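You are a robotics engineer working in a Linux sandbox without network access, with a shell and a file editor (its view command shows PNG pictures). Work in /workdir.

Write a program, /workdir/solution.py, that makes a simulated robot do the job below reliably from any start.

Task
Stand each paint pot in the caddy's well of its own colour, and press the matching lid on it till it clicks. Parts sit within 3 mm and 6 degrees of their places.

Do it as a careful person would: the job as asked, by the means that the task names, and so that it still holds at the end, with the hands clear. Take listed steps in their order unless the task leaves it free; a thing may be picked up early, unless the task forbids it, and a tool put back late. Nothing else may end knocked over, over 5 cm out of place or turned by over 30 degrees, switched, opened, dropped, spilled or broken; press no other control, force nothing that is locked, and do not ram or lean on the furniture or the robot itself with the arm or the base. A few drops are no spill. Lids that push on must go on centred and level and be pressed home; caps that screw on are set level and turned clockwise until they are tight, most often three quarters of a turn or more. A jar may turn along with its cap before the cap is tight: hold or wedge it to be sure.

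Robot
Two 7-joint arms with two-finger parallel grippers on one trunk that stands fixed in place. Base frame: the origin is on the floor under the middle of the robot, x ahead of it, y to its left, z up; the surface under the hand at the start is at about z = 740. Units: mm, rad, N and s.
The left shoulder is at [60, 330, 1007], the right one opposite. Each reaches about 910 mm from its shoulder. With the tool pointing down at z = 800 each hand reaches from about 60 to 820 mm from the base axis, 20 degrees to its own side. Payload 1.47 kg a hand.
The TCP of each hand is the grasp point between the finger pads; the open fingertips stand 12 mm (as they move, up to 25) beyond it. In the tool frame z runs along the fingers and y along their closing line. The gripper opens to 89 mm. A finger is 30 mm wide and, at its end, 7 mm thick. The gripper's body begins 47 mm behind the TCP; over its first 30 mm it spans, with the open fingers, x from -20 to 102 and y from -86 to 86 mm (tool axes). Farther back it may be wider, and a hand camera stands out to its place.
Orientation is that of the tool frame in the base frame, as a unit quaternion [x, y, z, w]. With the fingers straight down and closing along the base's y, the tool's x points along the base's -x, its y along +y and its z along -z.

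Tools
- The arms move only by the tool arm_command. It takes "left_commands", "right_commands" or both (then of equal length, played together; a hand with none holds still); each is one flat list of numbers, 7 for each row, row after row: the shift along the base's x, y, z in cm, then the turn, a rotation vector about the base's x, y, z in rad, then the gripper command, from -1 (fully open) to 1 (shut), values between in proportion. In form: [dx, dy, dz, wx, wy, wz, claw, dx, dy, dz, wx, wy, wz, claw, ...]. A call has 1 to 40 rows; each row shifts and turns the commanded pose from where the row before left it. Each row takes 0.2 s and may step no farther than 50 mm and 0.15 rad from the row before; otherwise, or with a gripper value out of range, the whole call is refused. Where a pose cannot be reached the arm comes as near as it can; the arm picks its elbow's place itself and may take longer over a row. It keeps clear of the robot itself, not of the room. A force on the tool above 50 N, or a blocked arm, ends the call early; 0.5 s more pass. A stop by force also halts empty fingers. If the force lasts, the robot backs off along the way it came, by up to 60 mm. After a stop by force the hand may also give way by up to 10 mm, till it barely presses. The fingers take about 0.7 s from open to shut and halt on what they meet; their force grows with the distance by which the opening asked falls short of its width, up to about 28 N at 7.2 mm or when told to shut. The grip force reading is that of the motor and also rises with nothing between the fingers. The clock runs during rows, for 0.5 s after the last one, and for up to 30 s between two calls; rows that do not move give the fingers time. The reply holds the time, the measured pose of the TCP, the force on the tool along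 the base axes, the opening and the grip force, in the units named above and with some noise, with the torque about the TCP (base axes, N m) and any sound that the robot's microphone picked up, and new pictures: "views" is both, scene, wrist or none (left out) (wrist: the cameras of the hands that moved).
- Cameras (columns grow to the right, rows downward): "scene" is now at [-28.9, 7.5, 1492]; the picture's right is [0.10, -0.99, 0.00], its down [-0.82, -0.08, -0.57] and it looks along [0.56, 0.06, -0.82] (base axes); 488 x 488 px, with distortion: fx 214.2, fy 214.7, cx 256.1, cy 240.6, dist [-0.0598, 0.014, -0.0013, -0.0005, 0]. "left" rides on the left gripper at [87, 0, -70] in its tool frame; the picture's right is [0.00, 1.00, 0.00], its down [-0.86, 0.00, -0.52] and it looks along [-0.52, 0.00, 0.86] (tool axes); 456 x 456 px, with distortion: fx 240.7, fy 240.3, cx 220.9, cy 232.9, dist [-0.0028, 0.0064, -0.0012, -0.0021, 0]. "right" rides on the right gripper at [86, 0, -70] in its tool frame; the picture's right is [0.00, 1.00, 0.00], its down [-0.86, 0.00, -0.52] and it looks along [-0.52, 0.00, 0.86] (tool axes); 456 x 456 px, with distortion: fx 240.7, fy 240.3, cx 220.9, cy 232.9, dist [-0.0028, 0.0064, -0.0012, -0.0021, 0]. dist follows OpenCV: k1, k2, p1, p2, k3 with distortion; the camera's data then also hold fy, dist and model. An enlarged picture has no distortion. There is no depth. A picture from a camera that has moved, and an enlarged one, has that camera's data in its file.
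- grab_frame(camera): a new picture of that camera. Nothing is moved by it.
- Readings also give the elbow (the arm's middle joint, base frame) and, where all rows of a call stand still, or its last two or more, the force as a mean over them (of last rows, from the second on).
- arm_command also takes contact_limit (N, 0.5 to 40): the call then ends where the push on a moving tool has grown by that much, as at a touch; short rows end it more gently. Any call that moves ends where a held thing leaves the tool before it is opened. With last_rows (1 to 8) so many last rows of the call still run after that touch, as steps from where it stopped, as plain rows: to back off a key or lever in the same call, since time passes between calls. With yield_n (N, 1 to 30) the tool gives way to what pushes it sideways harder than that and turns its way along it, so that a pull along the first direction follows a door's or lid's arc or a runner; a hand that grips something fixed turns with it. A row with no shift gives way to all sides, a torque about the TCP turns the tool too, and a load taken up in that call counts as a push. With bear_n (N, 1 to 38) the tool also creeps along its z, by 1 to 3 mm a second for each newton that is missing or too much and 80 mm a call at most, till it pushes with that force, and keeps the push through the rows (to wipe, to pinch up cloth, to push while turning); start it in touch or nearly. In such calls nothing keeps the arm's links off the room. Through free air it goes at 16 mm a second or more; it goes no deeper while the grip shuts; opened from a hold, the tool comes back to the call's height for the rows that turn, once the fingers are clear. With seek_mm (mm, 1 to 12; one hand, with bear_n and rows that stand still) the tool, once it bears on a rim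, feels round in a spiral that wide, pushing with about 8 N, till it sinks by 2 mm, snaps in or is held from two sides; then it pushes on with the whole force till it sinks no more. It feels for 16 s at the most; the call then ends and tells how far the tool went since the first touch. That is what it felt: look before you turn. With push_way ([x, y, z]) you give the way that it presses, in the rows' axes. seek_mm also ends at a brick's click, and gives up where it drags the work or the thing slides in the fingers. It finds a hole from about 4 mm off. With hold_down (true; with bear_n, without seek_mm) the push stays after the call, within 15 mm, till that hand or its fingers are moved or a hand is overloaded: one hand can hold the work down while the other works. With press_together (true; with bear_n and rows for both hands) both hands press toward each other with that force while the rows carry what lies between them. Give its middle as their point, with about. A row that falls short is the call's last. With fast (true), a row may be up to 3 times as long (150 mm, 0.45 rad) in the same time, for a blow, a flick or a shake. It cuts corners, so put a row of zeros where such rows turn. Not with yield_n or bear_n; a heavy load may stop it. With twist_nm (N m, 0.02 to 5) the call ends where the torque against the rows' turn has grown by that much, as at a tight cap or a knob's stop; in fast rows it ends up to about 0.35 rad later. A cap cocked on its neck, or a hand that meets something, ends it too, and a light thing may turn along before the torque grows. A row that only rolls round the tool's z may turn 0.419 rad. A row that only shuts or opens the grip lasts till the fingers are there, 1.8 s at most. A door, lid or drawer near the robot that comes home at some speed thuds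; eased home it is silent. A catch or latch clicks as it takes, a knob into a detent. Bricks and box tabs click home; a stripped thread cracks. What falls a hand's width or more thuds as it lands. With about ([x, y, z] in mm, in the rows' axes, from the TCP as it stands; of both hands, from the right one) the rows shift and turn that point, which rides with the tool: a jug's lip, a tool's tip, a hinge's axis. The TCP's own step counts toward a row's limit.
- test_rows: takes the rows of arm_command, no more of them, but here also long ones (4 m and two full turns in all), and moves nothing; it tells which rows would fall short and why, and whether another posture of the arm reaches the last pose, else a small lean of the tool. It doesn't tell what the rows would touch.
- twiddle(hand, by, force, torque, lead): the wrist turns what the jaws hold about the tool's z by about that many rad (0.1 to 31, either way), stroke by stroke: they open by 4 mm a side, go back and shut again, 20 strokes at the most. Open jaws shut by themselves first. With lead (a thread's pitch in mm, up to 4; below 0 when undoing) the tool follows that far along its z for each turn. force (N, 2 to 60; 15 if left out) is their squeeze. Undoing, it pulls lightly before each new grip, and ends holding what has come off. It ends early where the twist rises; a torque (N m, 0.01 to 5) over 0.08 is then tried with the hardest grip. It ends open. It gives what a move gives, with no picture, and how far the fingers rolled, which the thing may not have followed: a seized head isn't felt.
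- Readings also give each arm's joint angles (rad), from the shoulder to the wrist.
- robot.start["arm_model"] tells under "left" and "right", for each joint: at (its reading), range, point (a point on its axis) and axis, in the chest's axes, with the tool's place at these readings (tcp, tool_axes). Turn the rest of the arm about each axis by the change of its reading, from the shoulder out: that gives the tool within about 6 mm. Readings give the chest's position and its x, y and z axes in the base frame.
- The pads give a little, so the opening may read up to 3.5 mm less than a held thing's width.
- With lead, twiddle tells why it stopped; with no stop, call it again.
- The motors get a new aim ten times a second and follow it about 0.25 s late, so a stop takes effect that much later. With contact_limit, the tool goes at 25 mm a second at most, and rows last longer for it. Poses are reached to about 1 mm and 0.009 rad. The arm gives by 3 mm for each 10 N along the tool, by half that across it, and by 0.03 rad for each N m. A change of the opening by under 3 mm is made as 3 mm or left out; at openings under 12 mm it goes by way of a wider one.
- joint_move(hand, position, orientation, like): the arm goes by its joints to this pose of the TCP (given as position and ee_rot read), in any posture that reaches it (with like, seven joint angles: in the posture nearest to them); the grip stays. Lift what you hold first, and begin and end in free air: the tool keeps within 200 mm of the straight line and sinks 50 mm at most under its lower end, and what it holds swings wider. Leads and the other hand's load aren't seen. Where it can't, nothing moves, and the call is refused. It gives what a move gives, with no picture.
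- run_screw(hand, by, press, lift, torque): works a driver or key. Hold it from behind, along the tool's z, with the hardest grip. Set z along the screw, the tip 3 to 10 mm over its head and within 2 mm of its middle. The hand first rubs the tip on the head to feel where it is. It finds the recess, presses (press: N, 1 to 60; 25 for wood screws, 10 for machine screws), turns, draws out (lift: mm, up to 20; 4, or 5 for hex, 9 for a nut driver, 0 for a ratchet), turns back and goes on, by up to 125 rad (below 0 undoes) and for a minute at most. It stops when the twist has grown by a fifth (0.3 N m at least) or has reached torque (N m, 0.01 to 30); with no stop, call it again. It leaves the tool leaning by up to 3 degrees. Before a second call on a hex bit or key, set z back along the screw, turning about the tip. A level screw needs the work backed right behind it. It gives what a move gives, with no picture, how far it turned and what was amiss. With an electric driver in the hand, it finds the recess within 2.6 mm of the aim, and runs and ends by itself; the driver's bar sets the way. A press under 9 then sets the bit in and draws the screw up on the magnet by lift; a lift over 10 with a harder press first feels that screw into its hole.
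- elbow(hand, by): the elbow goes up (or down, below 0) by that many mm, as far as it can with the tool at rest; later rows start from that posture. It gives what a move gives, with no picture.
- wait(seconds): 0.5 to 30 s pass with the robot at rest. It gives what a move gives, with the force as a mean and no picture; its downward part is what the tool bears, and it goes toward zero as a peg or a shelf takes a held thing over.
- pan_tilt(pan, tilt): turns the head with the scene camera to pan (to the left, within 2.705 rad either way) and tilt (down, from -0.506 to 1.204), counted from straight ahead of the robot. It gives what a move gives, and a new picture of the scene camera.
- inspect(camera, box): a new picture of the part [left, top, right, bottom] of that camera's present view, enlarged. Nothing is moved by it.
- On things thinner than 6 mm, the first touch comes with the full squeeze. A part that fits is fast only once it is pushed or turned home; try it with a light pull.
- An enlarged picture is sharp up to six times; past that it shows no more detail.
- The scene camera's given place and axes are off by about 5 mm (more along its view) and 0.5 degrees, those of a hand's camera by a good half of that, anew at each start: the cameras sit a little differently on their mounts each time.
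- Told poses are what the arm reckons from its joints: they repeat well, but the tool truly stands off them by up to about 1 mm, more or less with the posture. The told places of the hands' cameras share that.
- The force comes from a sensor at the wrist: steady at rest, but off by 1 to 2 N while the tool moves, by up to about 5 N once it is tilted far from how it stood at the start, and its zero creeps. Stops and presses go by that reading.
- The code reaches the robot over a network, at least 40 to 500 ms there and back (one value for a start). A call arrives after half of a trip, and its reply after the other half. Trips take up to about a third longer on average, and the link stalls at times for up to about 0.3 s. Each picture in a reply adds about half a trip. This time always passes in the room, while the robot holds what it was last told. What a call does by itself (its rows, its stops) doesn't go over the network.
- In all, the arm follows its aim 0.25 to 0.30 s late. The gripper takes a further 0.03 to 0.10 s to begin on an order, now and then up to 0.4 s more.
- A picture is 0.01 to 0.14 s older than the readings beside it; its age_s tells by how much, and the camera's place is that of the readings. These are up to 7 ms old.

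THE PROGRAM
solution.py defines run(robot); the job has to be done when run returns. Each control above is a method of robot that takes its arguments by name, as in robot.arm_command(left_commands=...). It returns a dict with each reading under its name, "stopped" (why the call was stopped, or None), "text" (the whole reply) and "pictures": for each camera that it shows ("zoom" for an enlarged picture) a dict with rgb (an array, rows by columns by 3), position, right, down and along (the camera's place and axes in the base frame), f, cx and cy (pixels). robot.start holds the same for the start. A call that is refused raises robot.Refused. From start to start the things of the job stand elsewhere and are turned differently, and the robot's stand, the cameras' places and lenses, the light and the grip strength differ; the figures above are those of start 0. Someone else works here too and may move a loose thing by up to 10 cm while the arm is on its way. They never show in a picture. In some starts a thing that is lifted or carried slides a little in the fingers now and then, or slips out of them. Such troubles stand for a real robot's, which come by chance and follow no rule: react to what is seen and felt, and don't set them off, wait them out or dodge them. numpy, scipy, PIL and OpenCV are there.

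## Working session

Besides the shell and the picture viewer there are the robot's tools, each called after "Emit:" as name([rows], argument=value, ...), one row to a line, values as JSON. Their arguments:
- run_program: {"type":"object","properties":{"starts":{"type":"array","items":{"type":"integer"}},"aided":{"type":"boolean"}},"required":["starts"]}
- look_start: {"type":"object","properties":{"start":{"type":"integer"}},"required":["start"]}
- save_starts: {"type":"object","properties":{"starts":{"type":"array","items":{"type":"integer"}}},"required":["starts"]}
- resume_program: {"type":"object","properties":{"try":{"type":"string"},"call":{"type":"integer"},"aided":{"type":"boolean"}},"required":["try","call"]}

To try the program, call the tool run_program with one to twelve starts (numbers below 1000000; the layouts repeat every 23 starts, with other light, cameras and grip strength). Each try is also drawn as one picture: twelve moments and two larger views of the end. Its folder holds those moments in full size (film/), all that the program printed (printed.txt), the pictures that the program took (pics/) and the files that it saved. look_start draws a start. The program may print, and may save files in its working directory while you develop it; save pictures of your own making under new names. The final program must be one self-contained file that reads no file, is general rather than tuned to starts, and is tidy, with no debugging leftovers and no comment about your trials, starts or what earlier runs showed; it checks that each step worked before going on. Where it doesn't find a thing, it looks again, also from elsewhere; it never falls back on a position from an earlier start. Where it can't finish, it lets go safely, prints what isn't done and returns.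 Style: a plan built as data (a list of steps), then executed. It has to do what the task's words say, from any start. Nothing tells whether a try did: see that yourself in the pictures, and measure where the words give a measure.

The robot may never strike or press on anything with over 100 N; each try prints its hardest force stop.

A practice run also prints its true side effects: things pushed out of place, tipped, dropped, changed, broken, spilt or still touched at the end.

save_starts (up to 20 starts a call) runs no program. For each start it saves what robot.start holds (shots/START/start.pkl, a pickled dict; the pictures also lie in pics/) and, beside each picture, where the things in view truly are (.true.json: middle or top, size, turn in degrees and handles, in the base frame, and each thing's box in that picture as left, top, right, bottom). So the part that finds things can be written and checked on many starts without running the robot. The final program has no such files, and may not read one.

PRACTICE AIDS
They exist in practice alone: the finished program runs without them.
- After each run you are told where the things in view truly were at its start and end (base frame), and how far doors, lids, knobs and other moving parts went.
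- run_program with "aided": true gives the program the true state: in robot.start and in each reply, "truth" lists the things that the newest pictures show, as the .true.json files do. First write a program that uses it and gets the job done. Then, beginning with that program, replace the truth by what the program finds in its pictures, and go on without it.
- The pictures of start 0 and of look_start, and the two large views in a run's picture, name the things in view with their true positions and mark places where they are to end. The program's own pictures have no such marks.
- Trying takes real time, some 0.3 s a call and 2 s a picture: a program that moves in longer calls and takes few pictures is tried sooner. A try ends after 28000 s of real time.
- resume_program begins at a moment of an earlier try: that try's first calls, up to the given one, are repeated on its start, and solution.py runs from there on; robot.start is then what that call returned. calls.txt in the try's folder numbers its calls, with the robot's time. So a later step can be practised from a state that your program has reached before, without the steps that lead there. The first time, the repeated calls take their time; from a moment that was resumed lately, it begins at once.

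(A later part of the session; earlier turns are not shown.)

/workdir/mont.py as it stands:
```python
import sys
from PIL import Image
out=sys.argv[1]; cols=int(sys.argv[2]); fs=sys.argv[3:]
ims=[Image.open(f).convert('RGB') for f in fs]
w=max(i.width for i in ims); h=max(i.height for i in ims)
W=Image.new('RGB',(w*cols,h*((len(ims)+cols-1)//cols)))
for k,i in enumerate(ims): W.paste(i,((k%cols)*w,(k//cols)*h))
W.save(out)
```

Emit:
run_program(starts=[0], aided=true)

```text
start 0: the program ran to its end; ended at 62 s after 34 calls; force stops 0; side effects: none; picture: runs/004_start0/film.png
truly, at the start (base frame, mm): paint caddy middle [429.0, 52.0, 753.0], turned 171.0 degrees; red paint pot middle [760.0, 290.0, 759.0], turned -22.0 degrees; orange paint pot middle [673.0, 83.0, 759.0], turned 155.0 degrees; yellow paint pot middle [694.0, 384.0, 759.0], turned 83.0 degrees; green paint pot middle [594.0, 399.0, 759.0], turned 44.0 degrees; blue paint pot middle [644.0, 238.0, 759.0], turned -79.0 degrees; purple paint pot middle [714.0, 154.0, 759.0], turned 156.0 degrees; red pot lid middle [741.0, -131.0, 746.0], turned -177.0 degrees; orange pot lid middle [637.0, -157.0, 746.0], turned 21.0 degrees; yellow pot lid middle [646.0, -70.0, 746.0], turned -95.0 degrees; green pot lid middle [560.0, -241.0, 746.0], turned 166.0 degrees; blue pot lid middle [718.0, -231.0, 746.0], turned 52.0 degrees; purple pot lid middle [444.0, -132.0, 746.0], turned -47.0 degrees
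truly, at the end (base frame, mm): paint caddy middle [429.0, 52.0, 753.0], turned 171.0 degrees; red paint pot middle [760.0, 290.0, 759.0], turned -22.0 degrees; orange paint pot middle [673.0, 83.0, 759.0], turned 155.0 degrees; yellow paint pot middle [694.0, 384.0, 759.0], turned 83.0 degrees; green paint pot middle [594.0, 399.0, 759.0], turned 44.0 degrees; blue paint pot middle [644.0, 238.0, 759.0], turned -79.0 degrees; purple paint pot middle [714.0, 154.0, 759.0], turned 156.0 degrees; red pot lid middle [741.0, -131.0, 746.0], turned -177.0 degrees; orange pot lid middle [637.0, -157.0, 746.0], turned 21.0 degrees; yellow pot lid middle [646.0, -70.0, 746.0], turned -95.0 degrees; green pot lid middle [560.0, -241.0, 746.0], turned 166.0 degrees; blue pot lid middle [718.0, -231.0, 746.0], turned 52.0 degrees; purple pot lid middle [444.0, -132.0, 746.0], turned -47.0 degrees; painted ladybird middle [537.0, 520.0, 750.0], turned -90.0 degrees; red rose head middle [630.0, 521.0, 752.0], turned -90.0 degrees
 0.03, 0.445, -0.019] None 37.8
left [420, 330, 772] -> [419.9, 330.3, 772.4] [1.0, -0.004, 0.0, 0.0] [-0.2, 0.1, 0.0] 31.2 [0.262, 0.058, -0.257, 2.649, 0.035, 0.438, -0.031] None 39.2
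left [420, 330, 745] -> [420.0, 330.1, 765.0] [1.0, -0.003, 0.0, 0.0] [-1.3, 0.4, 1.9] 31.2 [0.26, 0.084, -0.251, 2.648, 0.052, 0.412, -0.044] stopped in row 1 (left hand): the force on the tool changed by as much as was asked; the commanded pose now lies on the row's line, as far along as the tool got 40.7
left [420, 330, 775] -> [419.8, 329.8, 774.6] [1.0, 0.002, 0.0, 0.0] [-0.3, 0.0, 0.1] 18.2 [0.262, 0.049, -0.257, 2.649, 0.03, 0.445, -0.019] None 42.0
left [420, 330, 772] -> [420.0, 329.8, 772.5] [1.0, 0.002, 0.0, 0.0] [-0.4, 0.0, 0.0] 18.2 [0.262, 0.056, -0.257, 2.649, 0.035, 0.438, -0.023] None 43.4
left [420, 330, 745] -> [420.0, 330.0, 765.4] [1.0, 0.002, 0.0, 0.0] [-1.0, 0.1, 2.2] 18.2 [0.26, 0.082, -0.251, 2.649, 0.052, 0.412, -0.035] stopped in row 1 (left hand): the force on the tool changed by as much as was asked; the commanded pose now lies on the row's line, as far along as the tool got 44.9
left [420, 330, 775] -> [419.3, 329.7, 775.0] [1.0, -0.003, 0.0, 0.0] [-0.5, 0.1, -0.2] 0.0 [0.26, 0.047, -0.255, 2.649, 0.028, 0.447, -0.024] None 46.3
left [420, 330, 772] -> [420.6, 329.8, 771.8] [1.0, 0.002, 0.0, 0.0] [-0.3, 0.1, 0.2] 0.0 [0.26, 0.061, -0.253, 2.646, 0.037, 0.436, -0.023] None 47.7
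left [420, 330, 745] -> [420.8, 330.9, 764.4] [1.0, 0.002, 0.0, 0.0] [-0.3, 0.2, -0.1] 0.0 [0.257, 0.087, -0.25, 2.646, 0.054, 0.412, -0.04] stopped in row 1 (left hand): the force on the tool changed by as much as was asked; the commanded pose now lies on the row's line, as far along as the tool got 49.2
left [420, 330, 900] -> [419.4, 329.6, 899.8] [1.0, -0.003, -0.003, 0.0] [-0.2, 0.4, 0.2] 39.9 [0.239, -0.286, -0.234, 2.532, -0.082, 0.895, 0.063] None 51.2
left [420, 200, 950] -> [420.3, 199.4, 950.6] [1.0, 0.003, 0.003, -0.001] [-0.2, 0.2, -0.1] 39.9 [0.367, -0.274, -0.016, 2.374, -0.01, 1.035, 0.363] None 53.2
right [420, -60, 950] -> [419.6, -60.0, 949.0] [0.453, 0.455, 0.543, -0.541] [-0.4, 0.4, -0.4] 88.9 [1.866, -1.222, -1.77, 2.519, 1.016, 0.679, -2.58] None 57.6
left [420, 200, 950] -> [420.3, 199.9, 949.1] [0.709, 0.705, 0.002, 0.001] [-0.4, 0.0, 0.2] 39.9 [0.161, -0.278, 0.176, 2.377, 0.052, 1.035, 1.869] None 61.4
left hand would fall short: row 1 (row 1: the arm is stretched; short by 159.0 mm and 0.0 rad; no clear posture reaches the last pose from here)
```

```bash
cd /workdir; grep -v "^head\|^chest\|_elbow\|torque" runs/004_start0/printed.txt | cut -c1-260 | grep -v "775\] ->\|772\] ->"; ls runs/004_start0/pics; cd runs/004_start0/; python3 ../../mont.py ../../m.png 3 $(ls pics/*.png | tail -3) film/11* film/05* film/02*
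```

```text
left [400, 350, 950] -> [399.1, 349.6, 949.7] [1.0, 0.0, -0.001, 0.001] [0.0, -0.1, -0.3] 88.9 [0.225, -0.438, -0.26, 2.501, -0.122, 1.07, 0.049] None 5.8
clock: 5.8
left_position: [399.1, 349.6, 949.7]
left_ee_rot: [1.0, 0.0, -0.001, 0.001]
left_contact_force: [0.0, -0.1, -0.3]
left_mean force: [0.12, -0.1, -0.26]
left_width: 88.9
left_grip_force: 0.0
left_joint angles: [0.225, -0.438, -0.26, 2.501, -0.122, 1.07, 0.049]
right_position: [450.8, -102.4, 988.2]
right_ee_rot: [0.0, 1.0, 0.0, -0.001]
right_contact_force: [-0.1, 0.2, 0.0]
right_mean force: [-0.08, 0.13, 0.13]
right_width: 88.9
right_grip_force: 0.1
right_joint angles: [0.525, -0.07, 0.002, 2.058, 0.0, 1.155, -2.615]
left joints allow a turn about the tool's z of: [4.014, -4.189]
right [400, -300, 950] -> [400.4, -300.4, 949.4] [1.0, 0.003, 0.003, -0.002] [0.0, 0.1, -0.1] 88.9 [0.002, -0.424, 0.077, 2.505, 0.04, 1.054, 0.045] None 11.6
clock: 11.6
left_position: [399.2, 349.6, 949.8]
left_ee_rot: [1.0, 0.0, -0.001, 0.001]
left_contact_force: [-0.1, 0.1, -0.2]
left_mean force: [-0.17, 0.04, -0.29]
left_width: 88.9
left_grip_force: 0.1
left_joint angles: [0.225, -0.44, -0.26, 2.501, -0.122, 1.07, 0.047]
right_position: [400.4, -300.4, 949.4]
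right_ee_rot: [1.0, 0.003, 0.003, -0.002]
right_contact_force: [0.0, 0.1, -0.1]
right_mean force: [-0.02, 0.03, -0.21]
right_width: 88.9
right_grip_force: 0.0
right_joint angles: [0.002, -0.424, 0.077, 2.505, 0.04, 1.054, 0.045]
right joints allow a turn about the tool's z of: [4.014, -4.189]
[]
left [420, 330, 800] -> [419.6, 329.9, 800.4] [1.0, 0.0, -0.001, 0.001] [-0.2, 0.0, 0.0] 88.9 [0.269, -0.037, -0.272, 2.639, -0.014, 0.539, 0.01] None 14.1
left [420, 330, 745] -> [420.2, 329.9, 752.6] [1.0, 0.0, -0.001, -0.002] [-0.7, 0.8, 1.3] 88.9 [0.267, 0.131, -0.25, 2.648, 0.077, 0.37, -0.052] stopped in row 1 (left hand): the force on the tool changed by as much as was asked; the commanded pose now lies on
clock: 18.9
left_position: [420.2, 329.9, 752.6]
left_ee_rot: [1.0, 0.0, -0.001, -0.002]
left_contact_force: [-0.7, 0.8, 1.3]
left_width: 88.9
left_grip_force: 0.0
left_joint angles: [0.267, 0.131, -0.25, 2.648, 0.077, 0.37, -0.052]
right_position: [400.1, -300.3, 949.3]
right_ee_rot: [1.0, 0.003, 0.003, -0.002]
right_contact_force: [-0.2, 0.1, 0.0]
right_width: 88.9
right_grip_force: 0.1
right_joint angles: [0.002, -0.424, 0.077, 2.506, 0.04, 1.054, 0.045]
left joints allow a turn about the tool's z of: [3.142, -3.84]
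stopped in row 1 (left hand): the force on the tool changed by as much as was asked; the commanded pose now lies on the row's line, as far along as the tool got
left [420, 330, 745] -> [420.6, 328.6, 761.2] [1.0, -0.002, 0.0, 0.0] [-0.1, 0.3, 0.3] 61.2 [0.265, 0.099, -0.251, 2.648, 0.066, 0.398, -0.051] stopped in row 1 (left hand): the force on the tool changed by as much as was asked; the commanded pose now lies on 
left [420, 330, 745] -> [420.6, 330.0, 762.6] [1.0, 0.001, 0.0, 0.0] [0.0, 0.5, 0.5] 53.2 [0.264, 0.094, -0.253, 2.648, 0.061, 0.403, -0.042] stopped in row 1 (left hand): the force on the tool changed by as much as was asked; the commanded pose now lies on th
left [420, 330, 745] -> [420.8, 330.8, 763.9] [1.0, 0.001, 0.0, 0.0] [-0.7, 0.5, 1.5] 44.5 [0.262, 0.089, -0.255, 2.648, 0.058, 0.407, -0.042] stopped in row 1 (left hand): the force on the tool changed by as much as was asked; the commanded pose now lies on t
left [420, 330, 745] -> [420.8, 329.4, 764.3] [1.0, -0.002, 0.0, 0.0] [-0.7, 0.2, 1.6] 39.9 [0.262, 0.089, -0.251, 2.646, 0.056, 0.41, -0.044] stopped in row 1 (left hand): the force on the tool changed by as much as was asked; the commanded pose now lies on t
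left [420, 330, 745] -> [420.0, 330.1, 765.0] [1.0, -0.003, 0.0, 0.0] [-1.3, 0.4, 1.9] 31.2 [0.26, 0.084, -0.251, 2.648, 0.052, 0.412, -0.044] stopped in row 1 (left hand): the force on the tool changed by as much as was asked; the commanded pose now lies on t
left [420, 330, 745] -> [420.0, 330.0, 765.4] [1.0, 0.002, 0.0, 0.0] [-1.0, 0.1, 2.2] 18.2 [0.26, 0.082, -0.251, 2.649, 0.052, 0.412, -0.035] stopped in row 1 (left hand): the force on the tool changed by as much as was asked; the commanded pose now lies on th
left [420, 330, 745] -> [420.8, 330.9, 764.4] [1.0, 0.002, 0.0, 0.0] [-0.3, 0.2, -0.1] 0.0 [0.257, 0.087, -0.25, 2.646, 0.054, 0.412, -0.04] stopped in row 1 (left hand): the force on the tool changed by as much as was asked; the commanded pose now lies on the
left [420, 330, 900] -> [419.4, 329.6, 899.8] [1.0, -0.003, -0.003, 0.0] [-0.2, 0.4, 0.2] 39.9 [0.239, -0.286, -0.234, 2.532, -0.082, 0.895, 0.063] None 51.2
left [420, 200, 950] -> [420.3, 199.4, 950.6] [1.0, 0.003, 0.003, -0.001] [-0.2, 0.2, -0.1] 39.9 [0.367, -0.274, -0.016, 2.374, -0.01, 1.035, 0.363] None 53.2
right [420, -60, 950] -> [419.6, -60.0, 949.0] [0.453, 0.455, 0.543, -0.541] [-0.4, 0.4, -0.4] 88.9 [1.866, -1.222, -1.77, 2.519, 1.016, 0.679, -2.58] None 57.6
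left [420, 200, 950] -> [420.3, 199.9, 949.1] [0.709, 0.705, 0.002, 0.001] [-0.4, 0.0, 0.2] 39.9 [0.161, -0.278, 0.176, 2.377, 0.052, 1.035, 1.869] None 61.4
left hand would fall short: row 1 (row 1: the arm is stretched; short by 159.0 mm and 0.0 rad; no clear posture reaches the last pose from here)
000_left.json
000_left.png
000_right.json
000_right.png
000_scene.json
000_scene.png
005_zoom.json
005_zoom.png
040_right.json
040_right.png
043_right.json
043_right.png
```

View /workdir/m.png

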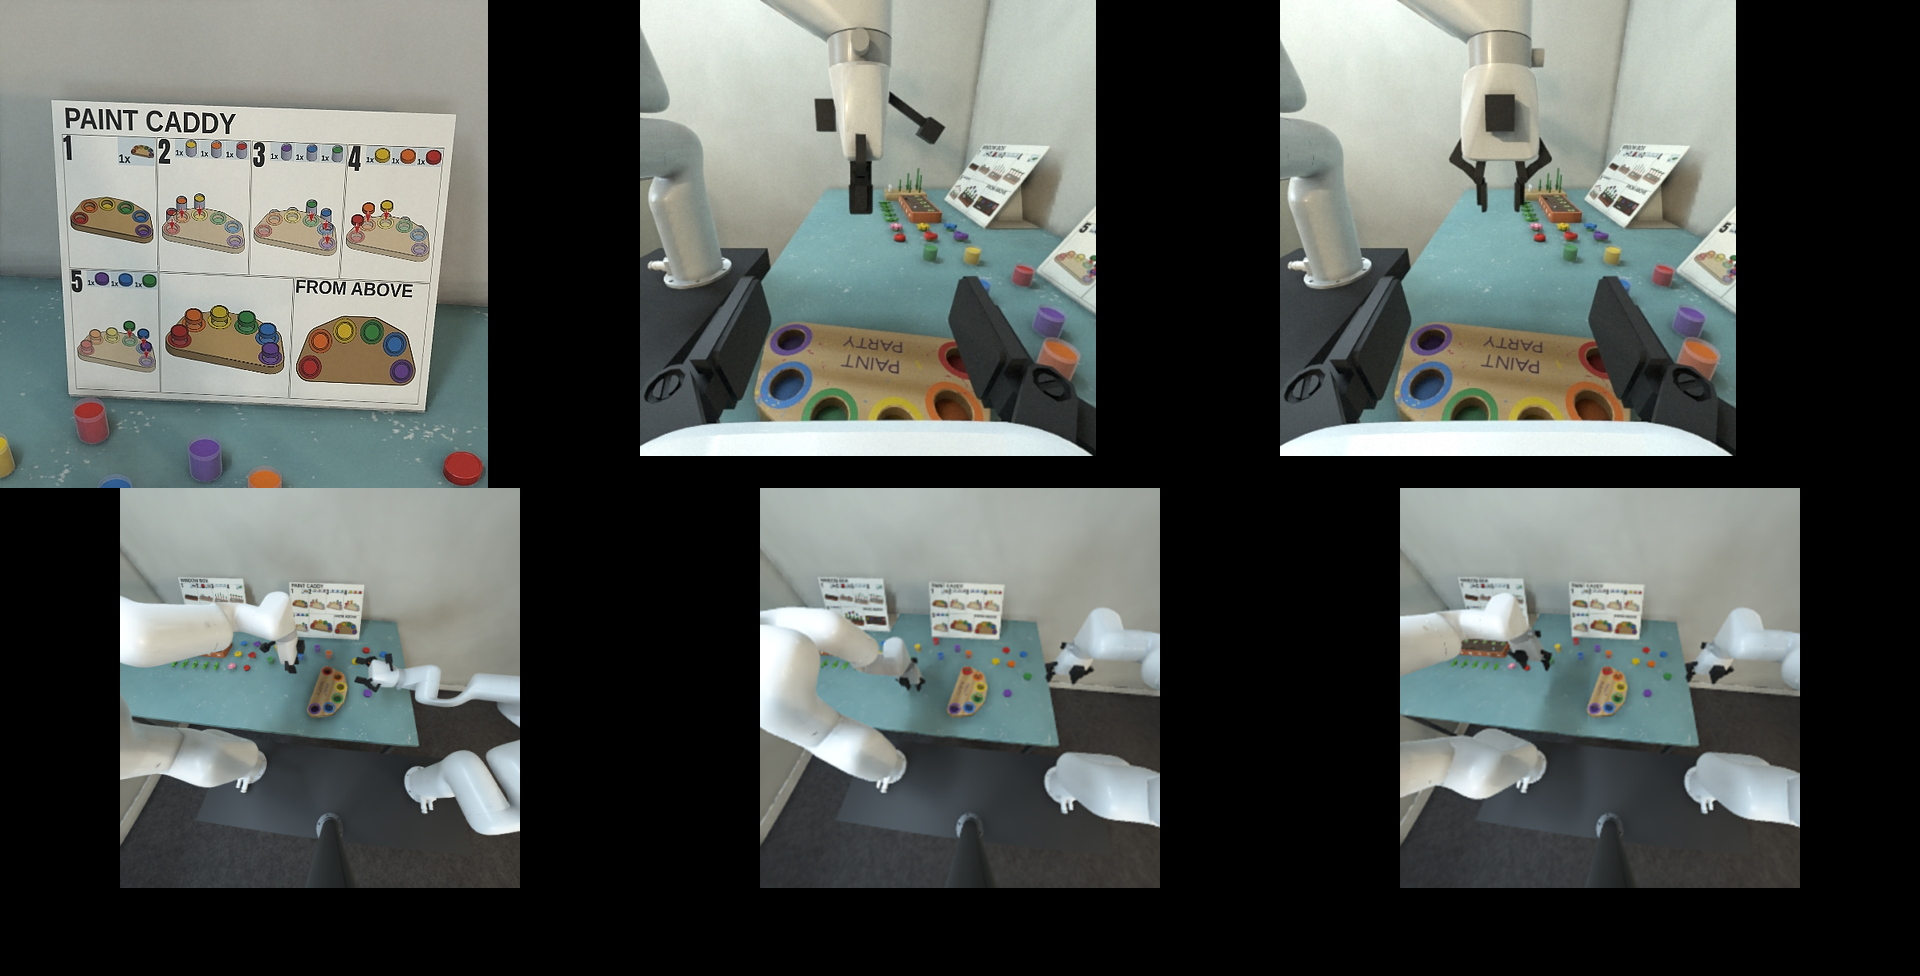

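```bash
cd /workdir; grep "775\] ->\|772\] ->" runs/004_start0/printed.txt | cut -c1-130 | head -6; cat > dv.py <<'E'
import json,numpy as np,cv2
from PIL import Image
def load(p):
    p=p.replace('.png','').replace('.json','')
    d=json.load(open(p+'.json')); d={k:(np.array(v,float) if isinstance(v,list) else v) for k,v in d.items()}
    d['rgb']=np.array(Image.open(p+'.png').convert('RGB')); return d
def proj(c,P):
    q=(np.asarray(P,float)-c['position'])@np.array([c['right'],c['down'],c['along']]).T
    x=q[...,0]/q[...,2]; y=q[...,1]/q[...,2]
    k1,k2,p1,p2,k3=c.get('dist',np.zeros(5)); r=x*x+y*y; s=1+r*(k1+r*(k2+r*k3))
    return np.stack([c['f']*(x*s+2*p1*x*y+p2*(r+2*x*x))+c['cx'], c.get('fy',c['f'])*(y*s+p1*(r+2*y*y)+2*p2*x*y)+c['cy']],-1)
def ortho(c,ctr,yaw,w,h,z,res):
    a=np.radians(yaw); u,v=np.meshgrid(np.arange(-w/2,w/2,res),-np.arange(-h/2,h/2,res))
    P=np.stack([ctr[0]+u*np.cos(a)-v*np.sin(a),ctr[1]+u*np.sin(a)+v*np.cos(a),0*u+z],-1)
    m=proj(c,P).astype(np.float32); return cv2.remap(c['rgb'],m[...,0],m[...,1],cv2.INTER_CUBIC)
E
python3 - <<'E'
from dv import *
a=ortho(load('runs/003_start0/pics/003_right'),(429,52),171,320,180,766,0.25)
b=ortho(load('runs/003_start0/pics/004_zoom'),(429,52),171,320,180,766,0.25)
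im=np.vstack([a,b])
Image.fromarray(im).save('m.png')
E
```

```text
left [420, 330, 775] -> [420.0, 330.3, 774.5] [1.0, 0.0, 0.0, -0.002] [-0.3, 0.2, 0.1] 88.9 [0.272, 0.051, -0.265, 2.648, 0.017, 0
left [420, 330, 772] -> [420.3, 329.3, 772.1] [1.0, 0.0, 0.001, 0.002] [-0.2, 0.1, -0.1] 88.9 [0.269, 0.059, -0.262, 2.648, 0.042,
left [420, 330, 775] -> [419.7, 330.9, 774.9] [1.0, 0.0, 0.003, 0.002] [-0.4, 0.0, -0.1] 66.9 [0.269, 0.045, -0.267, 2.656, 0.035,
left [420, 330, 772] -> [420.5, 329.6, 771.9] [1.0, 0.0, -0.001, -0.003] [-0.3, 0.2, -0.2] 66.9 [0.272, 0.061, -0.264, 2.644, 0.02
left [420, 330, 775] -> [419.2, 331.0, 773.6] [1.0, 0.002, 0.0, 0.0] [-0.3, 0.2, 0.0] 53.2 [0.265, 0.051, -0.264, 2.651, 0.031, 0.
left [420, 330, 772] -> [420.3, 330.0, 772.0] [1.0, 0.001, 0.0, 0.0] [-0.5, 0.2, 0.2] 53.2 [0.267, 0.059, -0.262, 2.648, 0.037, 0.
```

View /workdir/m.png

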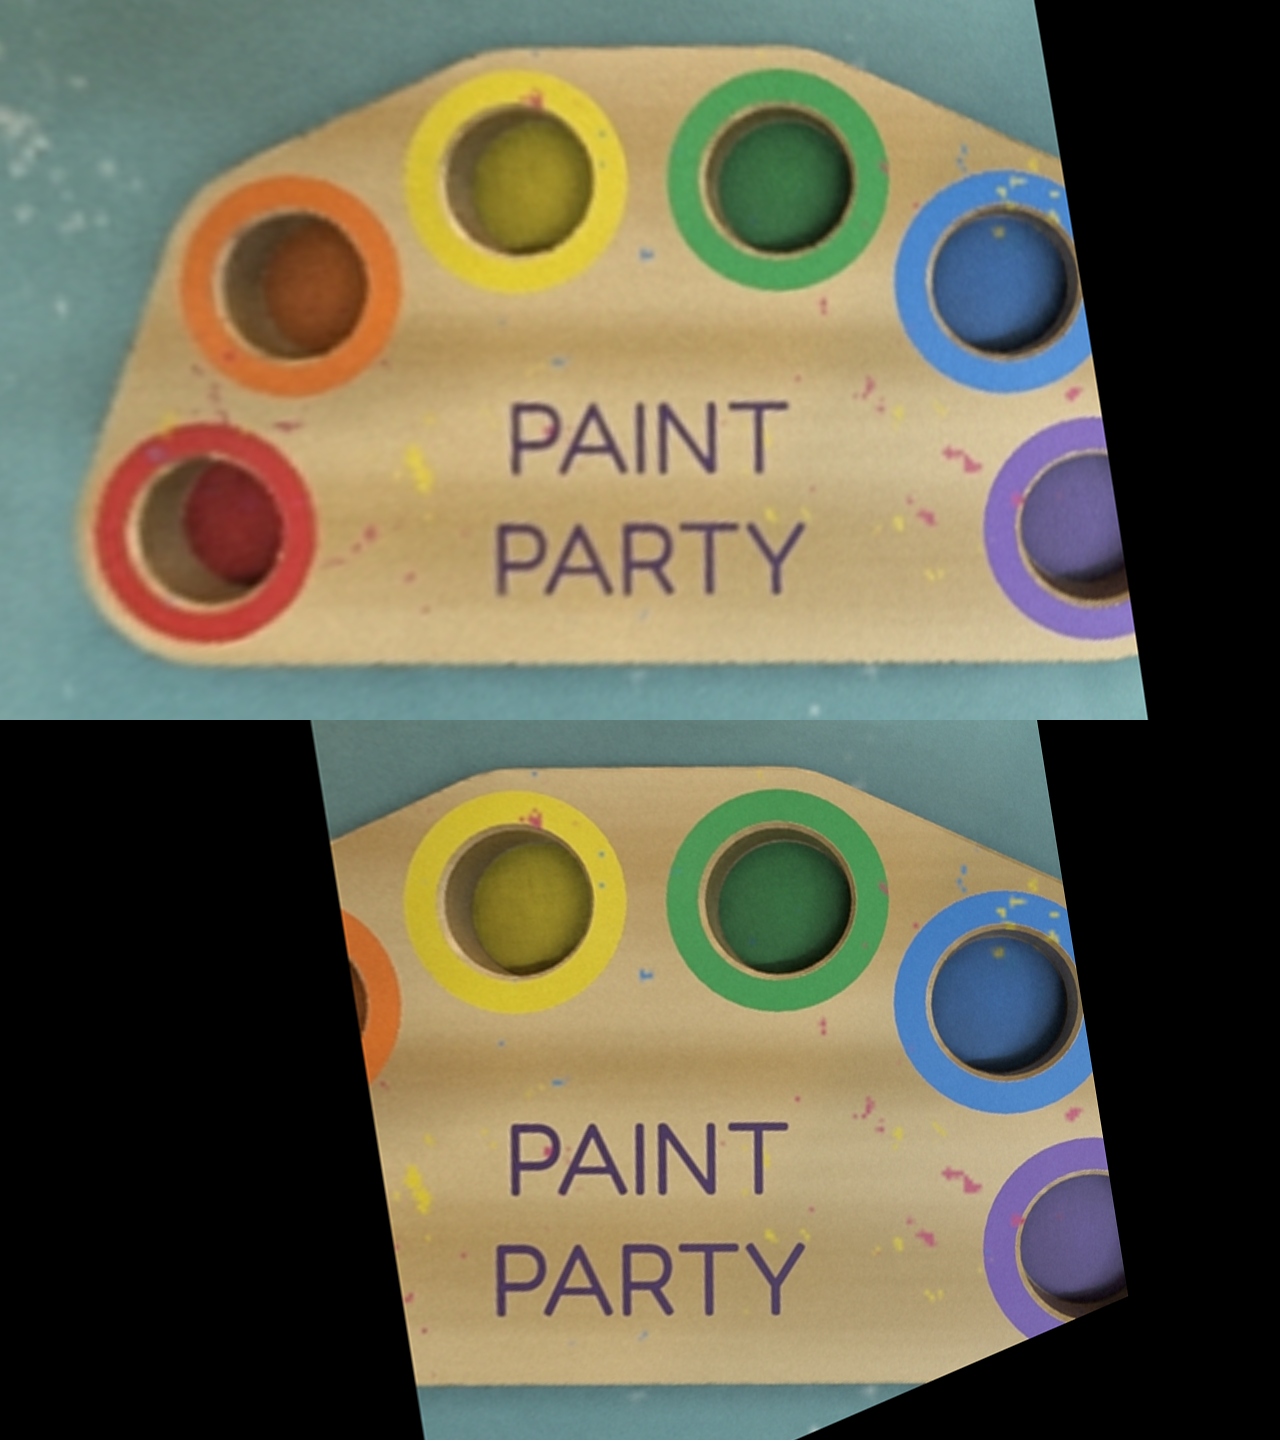

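```bash
cd /workdir; cat > proto.py <<'E'
import numpy as np, time
from scipy.spatial.transform import Rotation as R
COL=['red','orange','yellow','green','blue','purple']
WELL=dict(zip(COL,[(-112.5,-44.5),(-90,18.5),(-33,44.5),(33,44.5),(90,18.5),(112.5,-44.5)]))
SH={'left':np.array([60,330,1007.]),'right':np.array([60,-330,1007.])}
def rot(az,tilt):
    return R.from_euler('z',az,degrees=True)*R.from_euler('y',-tilt,degrees=True)*R.from_euler('x',180,degrees=True)
def ext(w): return np.interp(w,[0,18,31,40,44.5,53,61,75,89],[24.3,25.2,24.8,24.2,23.7,22.5,21,17.5,12.3])
def claw(w): return float(np.clip(1-2*w/89,-1,1))
class B:
    def __init__(s,robot):
        s.robot=robot; s.r=robot.start; s.g={'left':-1,'right':-1}; s.cmd={h:s.pose(h) for h in SH}; s.T={}; s.note(s.r)
    def note(s,r):
        for t in r.get('truth',[]) or []: s.T[t['name']]=t
    def pose(s,h): return np.array(s.r[h+'_position']),R.from_quat(s.r[h+'_ee_rot'])
    def rows(s,h,p,Q,g,step,still,rv=None):
        p0,Q0=s.cmd[h]; d=np.array(p)-p0; w=(Q*Q0.inv()).as_rotvec() if rv is None else np.array(rv)
        n=max(1,int(np.ceil(np.linalg.norm(d)/step)),int(np.ceil(np.linalg.norm(w)/.14)))
        return (list(d/n/10)+list(w/n)+[g])*n+[0,0,0,0,0,0,g]*still
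    def go(s,h,p=None,Q=None,w=None,step=45,still=0,rv=None,tag='',**kw):
        if p is None: p=s.cmd[h][0]
        if Q is None: Q=s.cmd[h][1]
        if w is not None: s.g[h]=claw(w)
        kw[h+'_commands']=s.rows(h,p,Q,s.g[h],step,still,rv)
        r=s.robot.arm_command(**kw); s.r=r; s.note(r)
        s.cmd[h]=(np.array(p,float),Q)
        if r['stopped'] or 'bear_n' in kw or np.linalg.norm(s.pose(h)[0]-p)>3: s.cmd[h]=s.pose(h)
        extra=[l for l in r['text'].split('\n') if not l.startswith(('left_','right_','chest','head','clock','left joints','right joints'))]
        print(tag,h[0],np.round(p,1),'->',r[h+'_position'],'F',r[h+'_contact_force'],'w',r[h+'_width'],r[h+'_grip_force'],'t',r['clock'],[e[:150] for e in extra] or ''); return r
def azim(h,p): return np.degrees(np.arctan2(p[1]-SH[h][1],p[0]-SH[h][0]))
def tcp(xy,zlow,w,az,t):
    """TCP so that the lowest finger corner is at zlow and the axis passes the pad well."""
    tr=np.radians(t); e=ext(w)
    xe=-min(11,t*0.4)
    fwd=e*np.sin(tr)+xe*np.cos(tr)
    u=np.array([np.cos(np.radians(az)),np.sin(np.radians(az))])
    return np.array([*(np.array(xy)-fwd*u),zlow+e*np.cos(tr)+15*np.sin(tr)])
def well(b,c):
    T=b.T['paint caddy']; a=np.radians(T['yaw']); return np.array(T['centre'][:2])+np.array([[np.cos(a),-np.sin(a)],[np.sin(a),np.cos(a)]])@WELL[c]
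PARK={'left':[330,480,950],'right':[330,-480,950]}
def setup(b):
    b.go('left',PARK['left'],rot(0,0),rv=[0,0,np.pi]); b.go('right',PARK['right'],rot(0,0),rv=[0,0,-np.pi])
    b.note(b.robot.grab_frame(camera='scene'))
def short(t): return t['centre'],t['tilt'],t['foot_top_z']
def move_part(b,h,c,kind,t,off=(0,0)):
    name=c+(' paint pot' if kind=='pot' else ' pot lid'); w=36 if kind=='pot' else 43
    zl=764 if kind=='pot' else 741.5
    print('=====',name,h,t,off)
    p=b.T[name]['centre'][:2]; az=azim(h,p)
    g=tcp(p,zl,w,az,t); b.go(h,[g[0],g[1],g[2]+(60 if kind=='pot' else 80)],rot(az,t),w=w+16,still=1,views='wrist')
    p=b.T[name]['centre'][:2]; g=tcp(p,zl,w,az,t)
    b.go(h,g+[0,0,18 if kind=='pot' else 14]); b.go(h,g,contact_limit=4); b.go(h,w=0,tag='grip')
    b.go(h,g+[0,0,70],step=25)
    q=well(b,c); az2=azim(h,q); g2=tcp(q+off,zl,w,az2,t)
    b.go(h,g2+[0,0,70],rot(az2,t),step=30,still=1,views='wrist'); print(short(b.T[name]))
    q=well(b,c); g2=tcp(q+off,zl,w,az2,t)
    if kind=='pot':
        b.go(h,g2+[0,0,31],step=20,still=1); r=b.go(h,g2+[0,0,-2],contact_limit=8,views='wrist',tag='insert'); print('rise',r[h+'_position'][2]-g2[2],short(b.T[name]))
        if r[h+'_position'][2]-g2[2]>20:
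            r=b.go(h,still=3,bear_n=8,seek_mm=5,push_way=[0,0,-1],views='wrist',tag='seek'); print('rise',r[h+'_position'][2]-g2[2],short(b.T[name]))
    else:
        top=b.T[c+' paint pot']['foot_top_z'][1]
        b.go(h,g2+[0,0,top-740+4],step=20,still=1,views='wrist'); r=b.go(h,g2+[0,0,top-740-14],contact_limit=5,views='wrist',tag='touch'); print('rise',r[h+'_position'][2]-g2[2]+740-top,short(b.T[name]))
        for k in range(14):
            r=b.go(h,b.cmd[h][0]+[0,0,-1.0],tag='push')
            if abs(r[h+'_contact_force'][2])>36: break
        b.note(b.robot.grab_frame(camera=h)); print(short(b.T[name]))
        b.go(h,b.cmd[h][0]+[0,0,6])
    b.go(h,w=w+8,tag='open'); b.go(h,b.cmd[h][0]+[0,0,60],step=25,still=1,views='wrist'); print(short(b.T[name]),'well',well(b,c), short(b.T['paint caddy']))
def run(robot):
    b=B(robot); setup(b)
    for c,t,off in [('yellow',0,(0,0)),('orange',30,(0,0)),('red',40,(0,1.5)),('purple',15,(3,0))]:
        move_part(b,'left',c,'pot',t,off)
    b.go('left',PARK['left'],rot(0,0))
    for c,t,off in [('yellow',0,(0,0)),('orange',30,(0,0)),('red',40,(0,1.5)),('purple',0,(3,0))]:
        move_part(b,'right',c,'lid',t,off)
    b.go('right',PARK['right'],rot(0,0))
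E
cp proto.py solution.py
```

```text
(no output)
```

Emit:
run_program(starts=[1], aided=true)

```text
start 1: the program ran to its end; ended at 248 s after 149 calls; force stops 0; side effects: none; picture: runs/005_start1/film.png
truly, at the start (base frame, mm): paint caddy middle [627.0, -44.0, 753.0], turned -98.0 degrees; red paint pot middle [641.0, 211.0, 759.0], turned 77.0 degrees; orange paint pot middle [773.0, 221.0, 759.0], turned -57.0 degrees; yellow paint pot middle [483.0, 258.0, 759.0], turned -43.0 degrees; green paint pot middle [513.0, 166.0, 759.0], turned -123.0 degrees; blue paint pot middle [781.0, 6.0, 759.0], turned 111.0 degrees; purple paint pot middle [623.0, 318.0, 759.0], turned 3.0 degrees; red pot lid middle [429.0, -314.0, 746.0], turned -21.0 degrees; orange pot lid middle [724.0, -266.0, 746.0], turned 6.0 degrees; yellow pot lid middle [514.0, -271.0, 746.0], turned -133.0 degrees; green pot lid middle [439.0, -130.0, 746.0], turned -14.0 degrees; blue pot lid middle [815.0, -318.0, 746.0], turned -22.0 degrees; purple pot lid middle [450.0, 26.0, 746.0], turned 53.0 degrees; painted ladybird middle [537.0, 420.0, 750.0], turned -90.0 degrees; red rose head middle [630.0, 421.0, 752.0], turned -90.0 degrees
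truly, at the end (base frame, mm): paint caddy middle [628.0, -44.0, 753.0], turned -98.0 degrees; red paint pot middle [599.0, 74.0, 771.0], turned 60.0 degrees; orange paint pot middle [658.0, 43.0, 771.0], turned -74.0 degrees; yellow paint pot middle [676.0, -17.0, 771.0], turned -63.0 degrees; green paint pot middle [513.0, 166.0, 759.0], turned -123.0 degrees; blue paint pot middle [781.0, 6.0, 759.0], turned 111.0 degrees; purple paint pot middle [570.0, -149.0, 771.0], turned -39.0 degrees; red pot lid middle [599.0, 73.0, 789.0], turned 16.0 degrees; orange pot lid middle [658.0, 43.0, 789.0], turned 32.0 degrees; yellow pot lid middle [677.0, -17.0, 789.0], turned -113.0 degrees; green pot lid middle [439.0, -130.0, 746.0], turned -14.0 degrees; blue pot lid middle [815.0, -318.0, 746.0], turned -22.0 degrees; purple pot lid middle [569.0, -149.0, 789.0], turned 32.0 degrees; pink daisy head middle [538.0, 505.0, 751.0], turned -90.0 degrees; painted ladybird middle [537.0, 420.0, 750.0], turned -90.0 degrees; leaf pair middle [533.0, 600.0, 746.0], turned 9.0 degrees
.  835.4] -> [449.8, 26.0, 834.5] F [0.4, 0.2, 0.3] w 42.1 27.4 t 217.2 
 r [ 571.3 -149.2  835.4] -> [571.8, -148.7, 835.0] F [0.4, 0.2, 0.8] w 42.1 27.8 t 220.0 
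([571.0, -149.0, 815.0], 0, [809.0, 822.0])
 r [ 571.3 -149.2  819.4] -> [571.5, -148.7, 818.7] F [0.3, 0.4, 0.5] w 42.1 27.8 t 221.5 
touch r [ 571.3 -149.2  801.4] -> [571.7, -148.6, 815.3] F [0.3, 0.4, 0.5] w 41.8 27.5 t 223.2 ["stopped in row 1 (right hand): the force on the tool changed by as much as was asked; the commanded pose now lies on the row's line, as far along as t"]
rise -0.06666666666671972 ([571.0, -149.0, 796.0], 1, [789.0, 802.0])
push r [ 571.7 -148.6  814.3] -> [571.6, -148.5, 814.9] F [-0.6, 0.4, 2.3] w 41.8 27.4 t 224.5 
push r [ 571.7 -148.6  813.3] -> [571.6, -148.5, 814.5] F [-0.8, 0.5, 2.6] w 41.8 27.4 t 225.6 
push r [ 571.7 -148.6  812.3] -> [571.1, -149.0, 811.9] F [-0.4, 0.2, 0.6] w 41.8 27.7 t 226.9 
push r [ 571.7 -148.6  811.3] -> [572.2, -148.7, 811.2] F [-0.1, 0.3, 0.4] w 41.8 27.8 t 228.0 
push r [ 571.7 -148.6  810.3] -> [571.9, -148.8, 810.3] F [-0.2, 0.3, 0.7] w 41.8 27.3 t 229.1 
push r [ 571.7 -148.6  809.3] -> [571.6, -148.7, 809.6] F [-1.1, 0.1, 1.4] w 41.8 27.4 t 230.2 
push r [ 571.7 -148.6  808.3] -> [571.5, -148.7, 809.3] F [-1.1, 0.0, 2.7] w 41.8 27.2 t 231.3 
push r [ 571.7 -148.6  807.3] -> [571.7, -148.6, 809.3] F [-3.3, -0.6, 5.8] w 41.8 27.2 t 232.4 
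push r [ 571.7 -148.6  806.3] -> [571.6, -148.5, 809.2] F [-2.9, -0.8, 6.7] w 41.8 27.8 t 233.5 
push r [ 571.7 -148.6  805.3] -> [571.5, -148.4, 809.1] F [-3.9, -1.4, 8.8] w 41.8 27.2 t 234.6 
push r [ 571.5 -148.4  808.1] -> [571.5, -148.4, 809.1] F [-3.6, -1.1, 8.6] w 41.8 27.3 t 235.8 
push r [ 571.5 -148.4  807.1] -> [571.5, -148.4, 809.1] F [-4.3, -0.6, 10.1] w 41.8 27.8 t 236.9 
push r [ 571.5 -148.4  806.1] -> [571.4, -148.4, 808.8] F [-5.3, -2.0, 12.1] w 41.8 27.9 t 238.0 
push r [ 571.5 -148.4  805.1] -> [571.4, -148.5, 808.7] F [-6.2, -1.4, 13.7] w 41.8 27.4 t 239.2 
([571.0, -149.0, 789.0], 1, [783.0, 796.0])
 r [ 571.4 -148.5  814.7] -> [571.4, -148.4, 809.0] F [-2.0, -0.6, 5.3] w 41.8 27.9 t 240.8 
open r [ 571.4 -148.4  809. ] -> [571.1, -148.5, 809.0] F [0.3, 0.2, 0.5] w 50.8 0.1 t 242.6 
 r [ 571.4 -148.4  869. ] -> [571.4, -148.7, 868.0] F [0.3, 0.3, 0.4] w 50.8 0.0 t 244.3 
([569.0, -149.0, 789.0], 0, [783.0, 795.0]) well [ 568.27609708 -149.21195474] ([628.0, -44.0, 753.0], 0, [740.0, 766.0])
 r [ 330 -480  950] -> [330.3, -480.6, 948.3] F [0.4, 0.5, 0.2] w 50.8 0.0 t 247.6
```

```bash
cd /workdir; sed "s/stopped in row \([0-9]*\) .*as far along as t[a-z ]*/STOP\1/; s/^\([a-z]*\) [lr] \[[^]]*\] ->/\1/" runs/005_start1/printed.txt | cut -c1-330 | grep -v "^ \[" 
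```

```text
===== yellow paint pot left 0 (0, 0)
grip [482.4, 259.0, 789.7] F [-0.1, 0.2, 0.0] w 35.3 27.4 t 19.1 
([676.0, -18.0, 828.0], 0, [809.0, 847.0])
insert [675.6, -17.5, 801.5] F [-0.1, 0.0, 0.2] w 35.3 28.3 t 28.2 ["STOP1"]
rise 13.033333333333303 ([676.0, -18.0, 771.0], 0, [752.0, 790.0])
open [675.7, -17.5, 801.5] F [0.0, 0.0, 0.2] w 44.3 0.0 t 29.8 
([676.0, -18.0, 771.0], 0, [752.0, 790.0]) well [675.65964139 -17.51435672] ([627.0, -44.0, 753.0], 0, [740.0, 766.0])
===== orange paint pot left 30 (0, 0)
grip [771.0, 220.9, 792.7] F [0.9, 0.4, -0.5] w 36.0 28.0 t 39.9 
([657.0, 42.0, 830.0], 0, [811.0, 849.0])
insert [656.3, 43.1, 804.0] F [0.4, 0.5, 0.1] w 36.0 28.1 t 48.4 ["STOP1"]
rise 11.31124512074075 ([658.0, 42.0, 771.0], 0, [752.0, 790.0])
open [655.1, 44.2, 803.9] F [0.7, 0.5, -0.5] w 43.9 0.1 t 49.9 
([658.0, 43.0, 771.0], 0, [752.0, 790.0]) well [657.84553836  42.54942382] ([627.0, -44.0, 753.0], 0, [740.0, 766.0])
===== red paint pot left 40 (0, 1.5)
grip [632.9, 212.3, 792.1] F [1.1, 0.3, -0.6] w 36.0 27.9 t 58.2 
([598.0, 76.0, 829.0], 0, [809.0, 848.0])
insert [591.5, 76.7, 804.4] F [1.2, -1.4, -0.3] w 36.0 28.1 t 65.9 ["STOP1"]
rise 12.015631813057553 ([599.0, 73.0, 771.0], 0, [752.0, 790.0])
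open [591.5, 78.8, 804.2] F [0.9, 0.4, -0.5] w 43.9 0.0 t 67.4 
([599.0, 73.0, 771.0], 0, [752.0, 790.0]) well [598.5900448   73.59836073] ([627.0, -44.0, 753.0], 0, [740.0, 766.0])
===== purple paint pot left 15 (3, 0)
grip [622.4, 320.1, 791.7] F [0.4, 0.3, -0.2] w 35.6 27.7 t 76.7 
([570.0, -148.0, 829.0], 0, [810.0, 848.0])
insert [568.9, -148.3, 803.5] F [-0.5, -0.2, 0.5] w 35.6 27.8 t 86.4 ["STOP1"]
rise 11.984729106923055 ([569.0, -149.0, 771.0], 0, [752.0, 790.0])
open [569.8, -147.2, 803.6] F [0.2, 0.3, -0.1] w 43.6 0.1 t 87.8 
([569.0, -149.0, 771.0], 0, [752.0, 790.0]) well [ 567.27609708 -149.21195474] ([627.0, -44.0, 753.0], 0, [740.0, 766.0])
===== yellow pot lid right 0 (0, 0)
grip [513.4, -271.5, 764.4] F [0.1, 0.1, 0.2] w 42.1 27.7 t 101.7 
([677.0, -18.0, 815.0], 0, [809.0, 821.0])
touch [675.1, -18.5, 807.9] F [0.0, 0.2, 1.1] w 42.1 27.8 t 110.1 ["STOP1"]
rise -7.466666666666697 ([677.0, -18.0, 789.0], 0, [783.0, 795.0])
push [675.1, -18.4, 807.8] F [-0.4, 0.1, 2.4] w 42.1 27.9 t 111.4 
push [675.1, -18.5, 807.8] F [-0.6, 0.7, 3.8] w 42.1 28.0 t 112.5 
push [675.2, -18.3, 807.7] F [-1.4, -0.5, 5.2] w 42.1 27.9 t 113.7 
push [675.3, -18.2, 807.7] F [-1.8, 0.1, 6.3] w 42.1 28.2 t 114.9 
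push [675.1, -18.3, 807.6] F [-0.8, 0.2, 7.0] w 42.1 28.2 t 116.0 
push [675.4, -18.2, 807.6] F [-2.5, -0.3, 8.7] w 42.1 27.9 t 117.2 
push [675.3, -18.1, 807.6] F [-2.5, -0.5, 9.7] w 42.1 27.7 t 118.3 
push [675.3, -18.1, 807.6] F [-2.9, -1.0, 11.1] w 42.1 28.2 t 119.4 
push [675.3, -18.0, 807.5] F [-3.8, -1.4, 12.5] w 42.1 28.0 t 120.5 
push [675.6, -17.9, 807.5] F [-4.3, -1.7, 13.7] w 42.1 27.6 t 121.6 
push [675.6, -17.9, 807.5] F [-5.2, -2.2, 14.9] w 42.1 27.6 t 122.7 
push [675.6, -17.7, 807.4] F [-5.9, -2.4, 16.4] w 42.1 27.4 t 123.9 
push [675.6, -17.6, 807.4] F [-6.9, -2.9, 17.8] w 42.1 27.9 t 125.1 
push [675.6, -17.5, 807.4] F [-7.7, -3.4, 19.1] w 42.1 28.0 t 126.2 
([677.0, -17.0, 789.0], 0, [783.0, 795.0])
open [675.3, -17.9, 807.6] F [0.3, 0.1, 0.3] w 50.8 0.1 t 130.1 
([677.0, -17.0, 789.0], 0, [783.0, 795.0]) well [675.65964139 -17.51435672] ([627.0, -44.0, 753.0], 0, [740.0, 766.0])
===== orange pot lid right 30 (0, 0)
grip [722.3, -266.3, 770.2] F [0.2, -0.1, 0.2] w 42.5 28.2 t 139.5 
([658.0, 43.0, 815.0], 0, [809.0, 822.0])
touch [656.7, 41.9, 813.5] F [0.1, 0.0, 1.0] w 42.5 27.8 t 147.9 ["STOP1"]
rise -6.169139636988575 ([659.0, 43.0, 789.0], 1, [783.0, 796.0])
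push [656.7, 42.0, 813.4] F [0.0, -0.1, 2.0] w 42.5 28.4 t 149.2 
push [656.7, 42.0, 813.3] F [-0.4, -0.2, 3.9] w 42.5 28.4 t 150.3 
push [656.8, 42.1, 813.3] F [-1.0, -0.6, 5.1] w 42.5 28.2 t 151.4 
push [656.6, 42.0, 813.2] F [0.0, -0.5, 5.8] w 42.5 27.9 t 152.5 
push [656.7, 42.2, 813.2] F [-2.2, -1.5, 7.8] w 42.5 27.9 t 153.6 
push [656.7, 42.1, 813.1] F [-1.1, -1.3, 8.4] w 42.5 27.6 t 154.8 
push [656.7, 42.2, 813.1] F [-3.9, -2.6, 10.5] w 42.5 27.8 t 155.9 
push [656.7, 42.2, 813.1] F [-2.6, -2.1, 11.0] w 42.5 27.9 t 157.0 
push [656.7, 42.3, 813.1] F [-5.3, -3.5, 12.9] w 42.5 27.8 t 158.1 
push [656.7, 42.3, 813.0] F [-4.1, -3.0, 13.4] w 42.5 27.4 t 159.2 
push [656.7, 42.3, 813.0] F [-4.8, -3.6, 14.7] w 42.5 27.5 t 160.3 
push [656.8, 42.3, 813.0] F [-6.8, -3.7, 16.3] w 42.5 28.1 t 161.5 
push [656.9, 42.5, 813.0] F [-6.3, -4.6, 17.3] w 42.5 27.5 t 162.6 
push [656.8, 42.5, 813.0] F [-6.3, -3.9, 18.0] w 42.5 27.7 t 163.7 
([659.0, 44.0, 789.0], 0, [783.0, 795.0])
open [656.5, 42.0, 813.3] F [0.6, 0.2, 0.5] w 51.5 0.0 t 167.6 
([658.0, 43.0, 789.0], 0, [783.0, 795.0]) well [658.84553836  42.54942382] ([628.0, -44.0, 753.0], 0, [740.0, 766.0])
===== red pot lid right 40 (0, 1.5)
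grip [422.5, -314.1, 769.4] F [0.4, 0.3, 0.4] w 42.1 28.1 t 178.1 
([601.0, 76.0, 816.0], 0, [810.0, 822.0])
touch [594.0, 71.7, 818.6] F [0.5, 0.3, 0.9] w 42.1 27.6 t 187.2 ["STOP1"]
rise -0.8247415210710187 ([600.0, 76.0, 795.0], 4, [787.0, 803.0])
push [594.6, 71.5, 818.2] F [0.6, 0.6, 0.9] w 42.1 27.5 t 188.4 
push [594.7, 71.5, 818.2] F [0.4, 0.4, 2.5] w 42.1 27.8 t 189.6 
push [594.6, 71.5, 818.1] F [0.2, 0.1, 4.7] w 42.1 28.5 t 190.7 
push [594.7, 71.5, 818.1] F [-0.1, -0.2, 5.9] w 42.1 27.4 t 191.8 
push [594.9, 71.6, 817.7] F [-0.6, -0.2, 6.7] w 42.1 28.1 t 192.9 
push [595.0, 71.5, 817.4] F [-1.2, -0.6, 7.4] w 42.1 27.2 t 194.0 
push [595.3, 71.3, 816.4] F [-0.7, -0.3, 7.0] w 42.1 27.8 t 195.2 
push [595.4, 70.9, 815.8] F [0.4, -0.1, 7.2] w 42.1 27.9 t 196.3 
push [595.4, 71.0, 815.6] F [0.5, -0.1, 7.8] w 42.1 28.3 t 197.5 
push [595.5, 71.1, 815.3] F [-0.5, -1.1, 9.3] w 42.1 28.1 t 198.6 
push [595.5, 71.1, 815.3] F [-0.9, -1.7, 10.4] w 42.1 27.7 t 199.7 
push [595.6, 71.1, 815.3] F [-1.6, -2.2, 11.7] w 42.1 27.9 t 200.9 
push [595.5, 71.4, 815.1] F [-2.2, -2.7, 13.2] w 42.1 28.1 t 202.0 
push [595.6, 71.4, 815.1] F [-2.9, -3.3, 14.4] w 42.1 27.7 t 203.1 
([602.0, 75.0, 792.0], 12, [780.0, 804.0])
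open [595.3, 71.4, 815.2] F [0.6, 0.4, 0.9] w 51.1 0.0 t 206.6 
([599.0, 73.0, 789.0], 0, [783.0, 795.0]) well [599.5900448   73.59836073] ([628.0, -44.0, 753.0], 0, [740.0, 766.0])
===== purple pot lid right 0 (3, 0)
grip [450.1, 26.2, 765.6] F [0.3, 0.5, 0.4] w 42.1 27.9 t 215.7 
([571.0, -149.0, 815.0], 0, [809.0, 822.0])
touch [571.7, -148.6, 815.3] F [0.3, 0.4, 0.5] w 41.8 27.5 t 223.2 ["STOP1"]
rise -0.06666666666671972 ([571.0, -149.0, 796.0], 1, [789.0, 802.0])
push [571.6, -148.5, 814.9] F [-0.6, 0.4, 2.3] w 41.8 27.4 t 224.5 
push [571.6, -148.5, 814.5] F [-0.8, 0.5, 2.6] w 41.8 27.4 t 225.6 
push [571.1, -149.0, 811.9] F [-0.4, 0.2, 0.6] w 41.8 27.7 t 226.9 
push [572.2, -148.7, 811.2] F [-0.1, 0.3, 0.4] w 41.8 27.8 t 228.0 
push [571.9, -148.8, 810.3] F [-0.2, 0.3, 0.7] w 41.8 27.3 t 229.1 
push [571.6, -148.7, 809.6] F [-1.1, 0.1, 1.4] w 41.8 27.4 t 230.2 
push [571.5, -148.7, 809.3] F [-1.1, 0.0, 2.7] w 41.8 27.2 t 231.3 
push [571.7, -148.6, 809.3] F [-3.3, -0.6, 5.8] w 41.8 27.2 t 232.4 
push [571.6, -148.5, 809.2] F [-2.9, -0.8, 6.7] w 41.8 27.8 t 233.5 
push [571.5, -148.4, 809.1] F [-3.9, -1.4, 8.8] w 41.8 27.2 t 234.6 
push [571.5, -148.4, 809.1] F [-3.6, -1.1, 8.6] w 41.8 27.3 t 235.8 
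push [571.5, -148.4, 809.1] F [-4.3, -0.6, 10.1] w 41.8 27.8 t 236.9 
push [571.4, -148.4, 808.8] F [-5.3, -2.0, 12.1] w 41.8 27.9 t 238.0 
push [571.4, -148.5, 808.7] F [-6.2, -1.4, 13.7] w 41.8 27.4 t 239.2 
([571.0, -149.0, 789.0], 1, [783.0, 796.0])
open [571.1, -148.5, 809.0] F [0.3, 0.2, 0.5] w 50.8 0.1 t 242.6 
([569.0, -149.0, 789.0], 0, [783.0, 795.0]) well [ 568.27609708 -149.21195474] ([628.0, -44.0, 753.0], 0, [740.0, 766.0])
```

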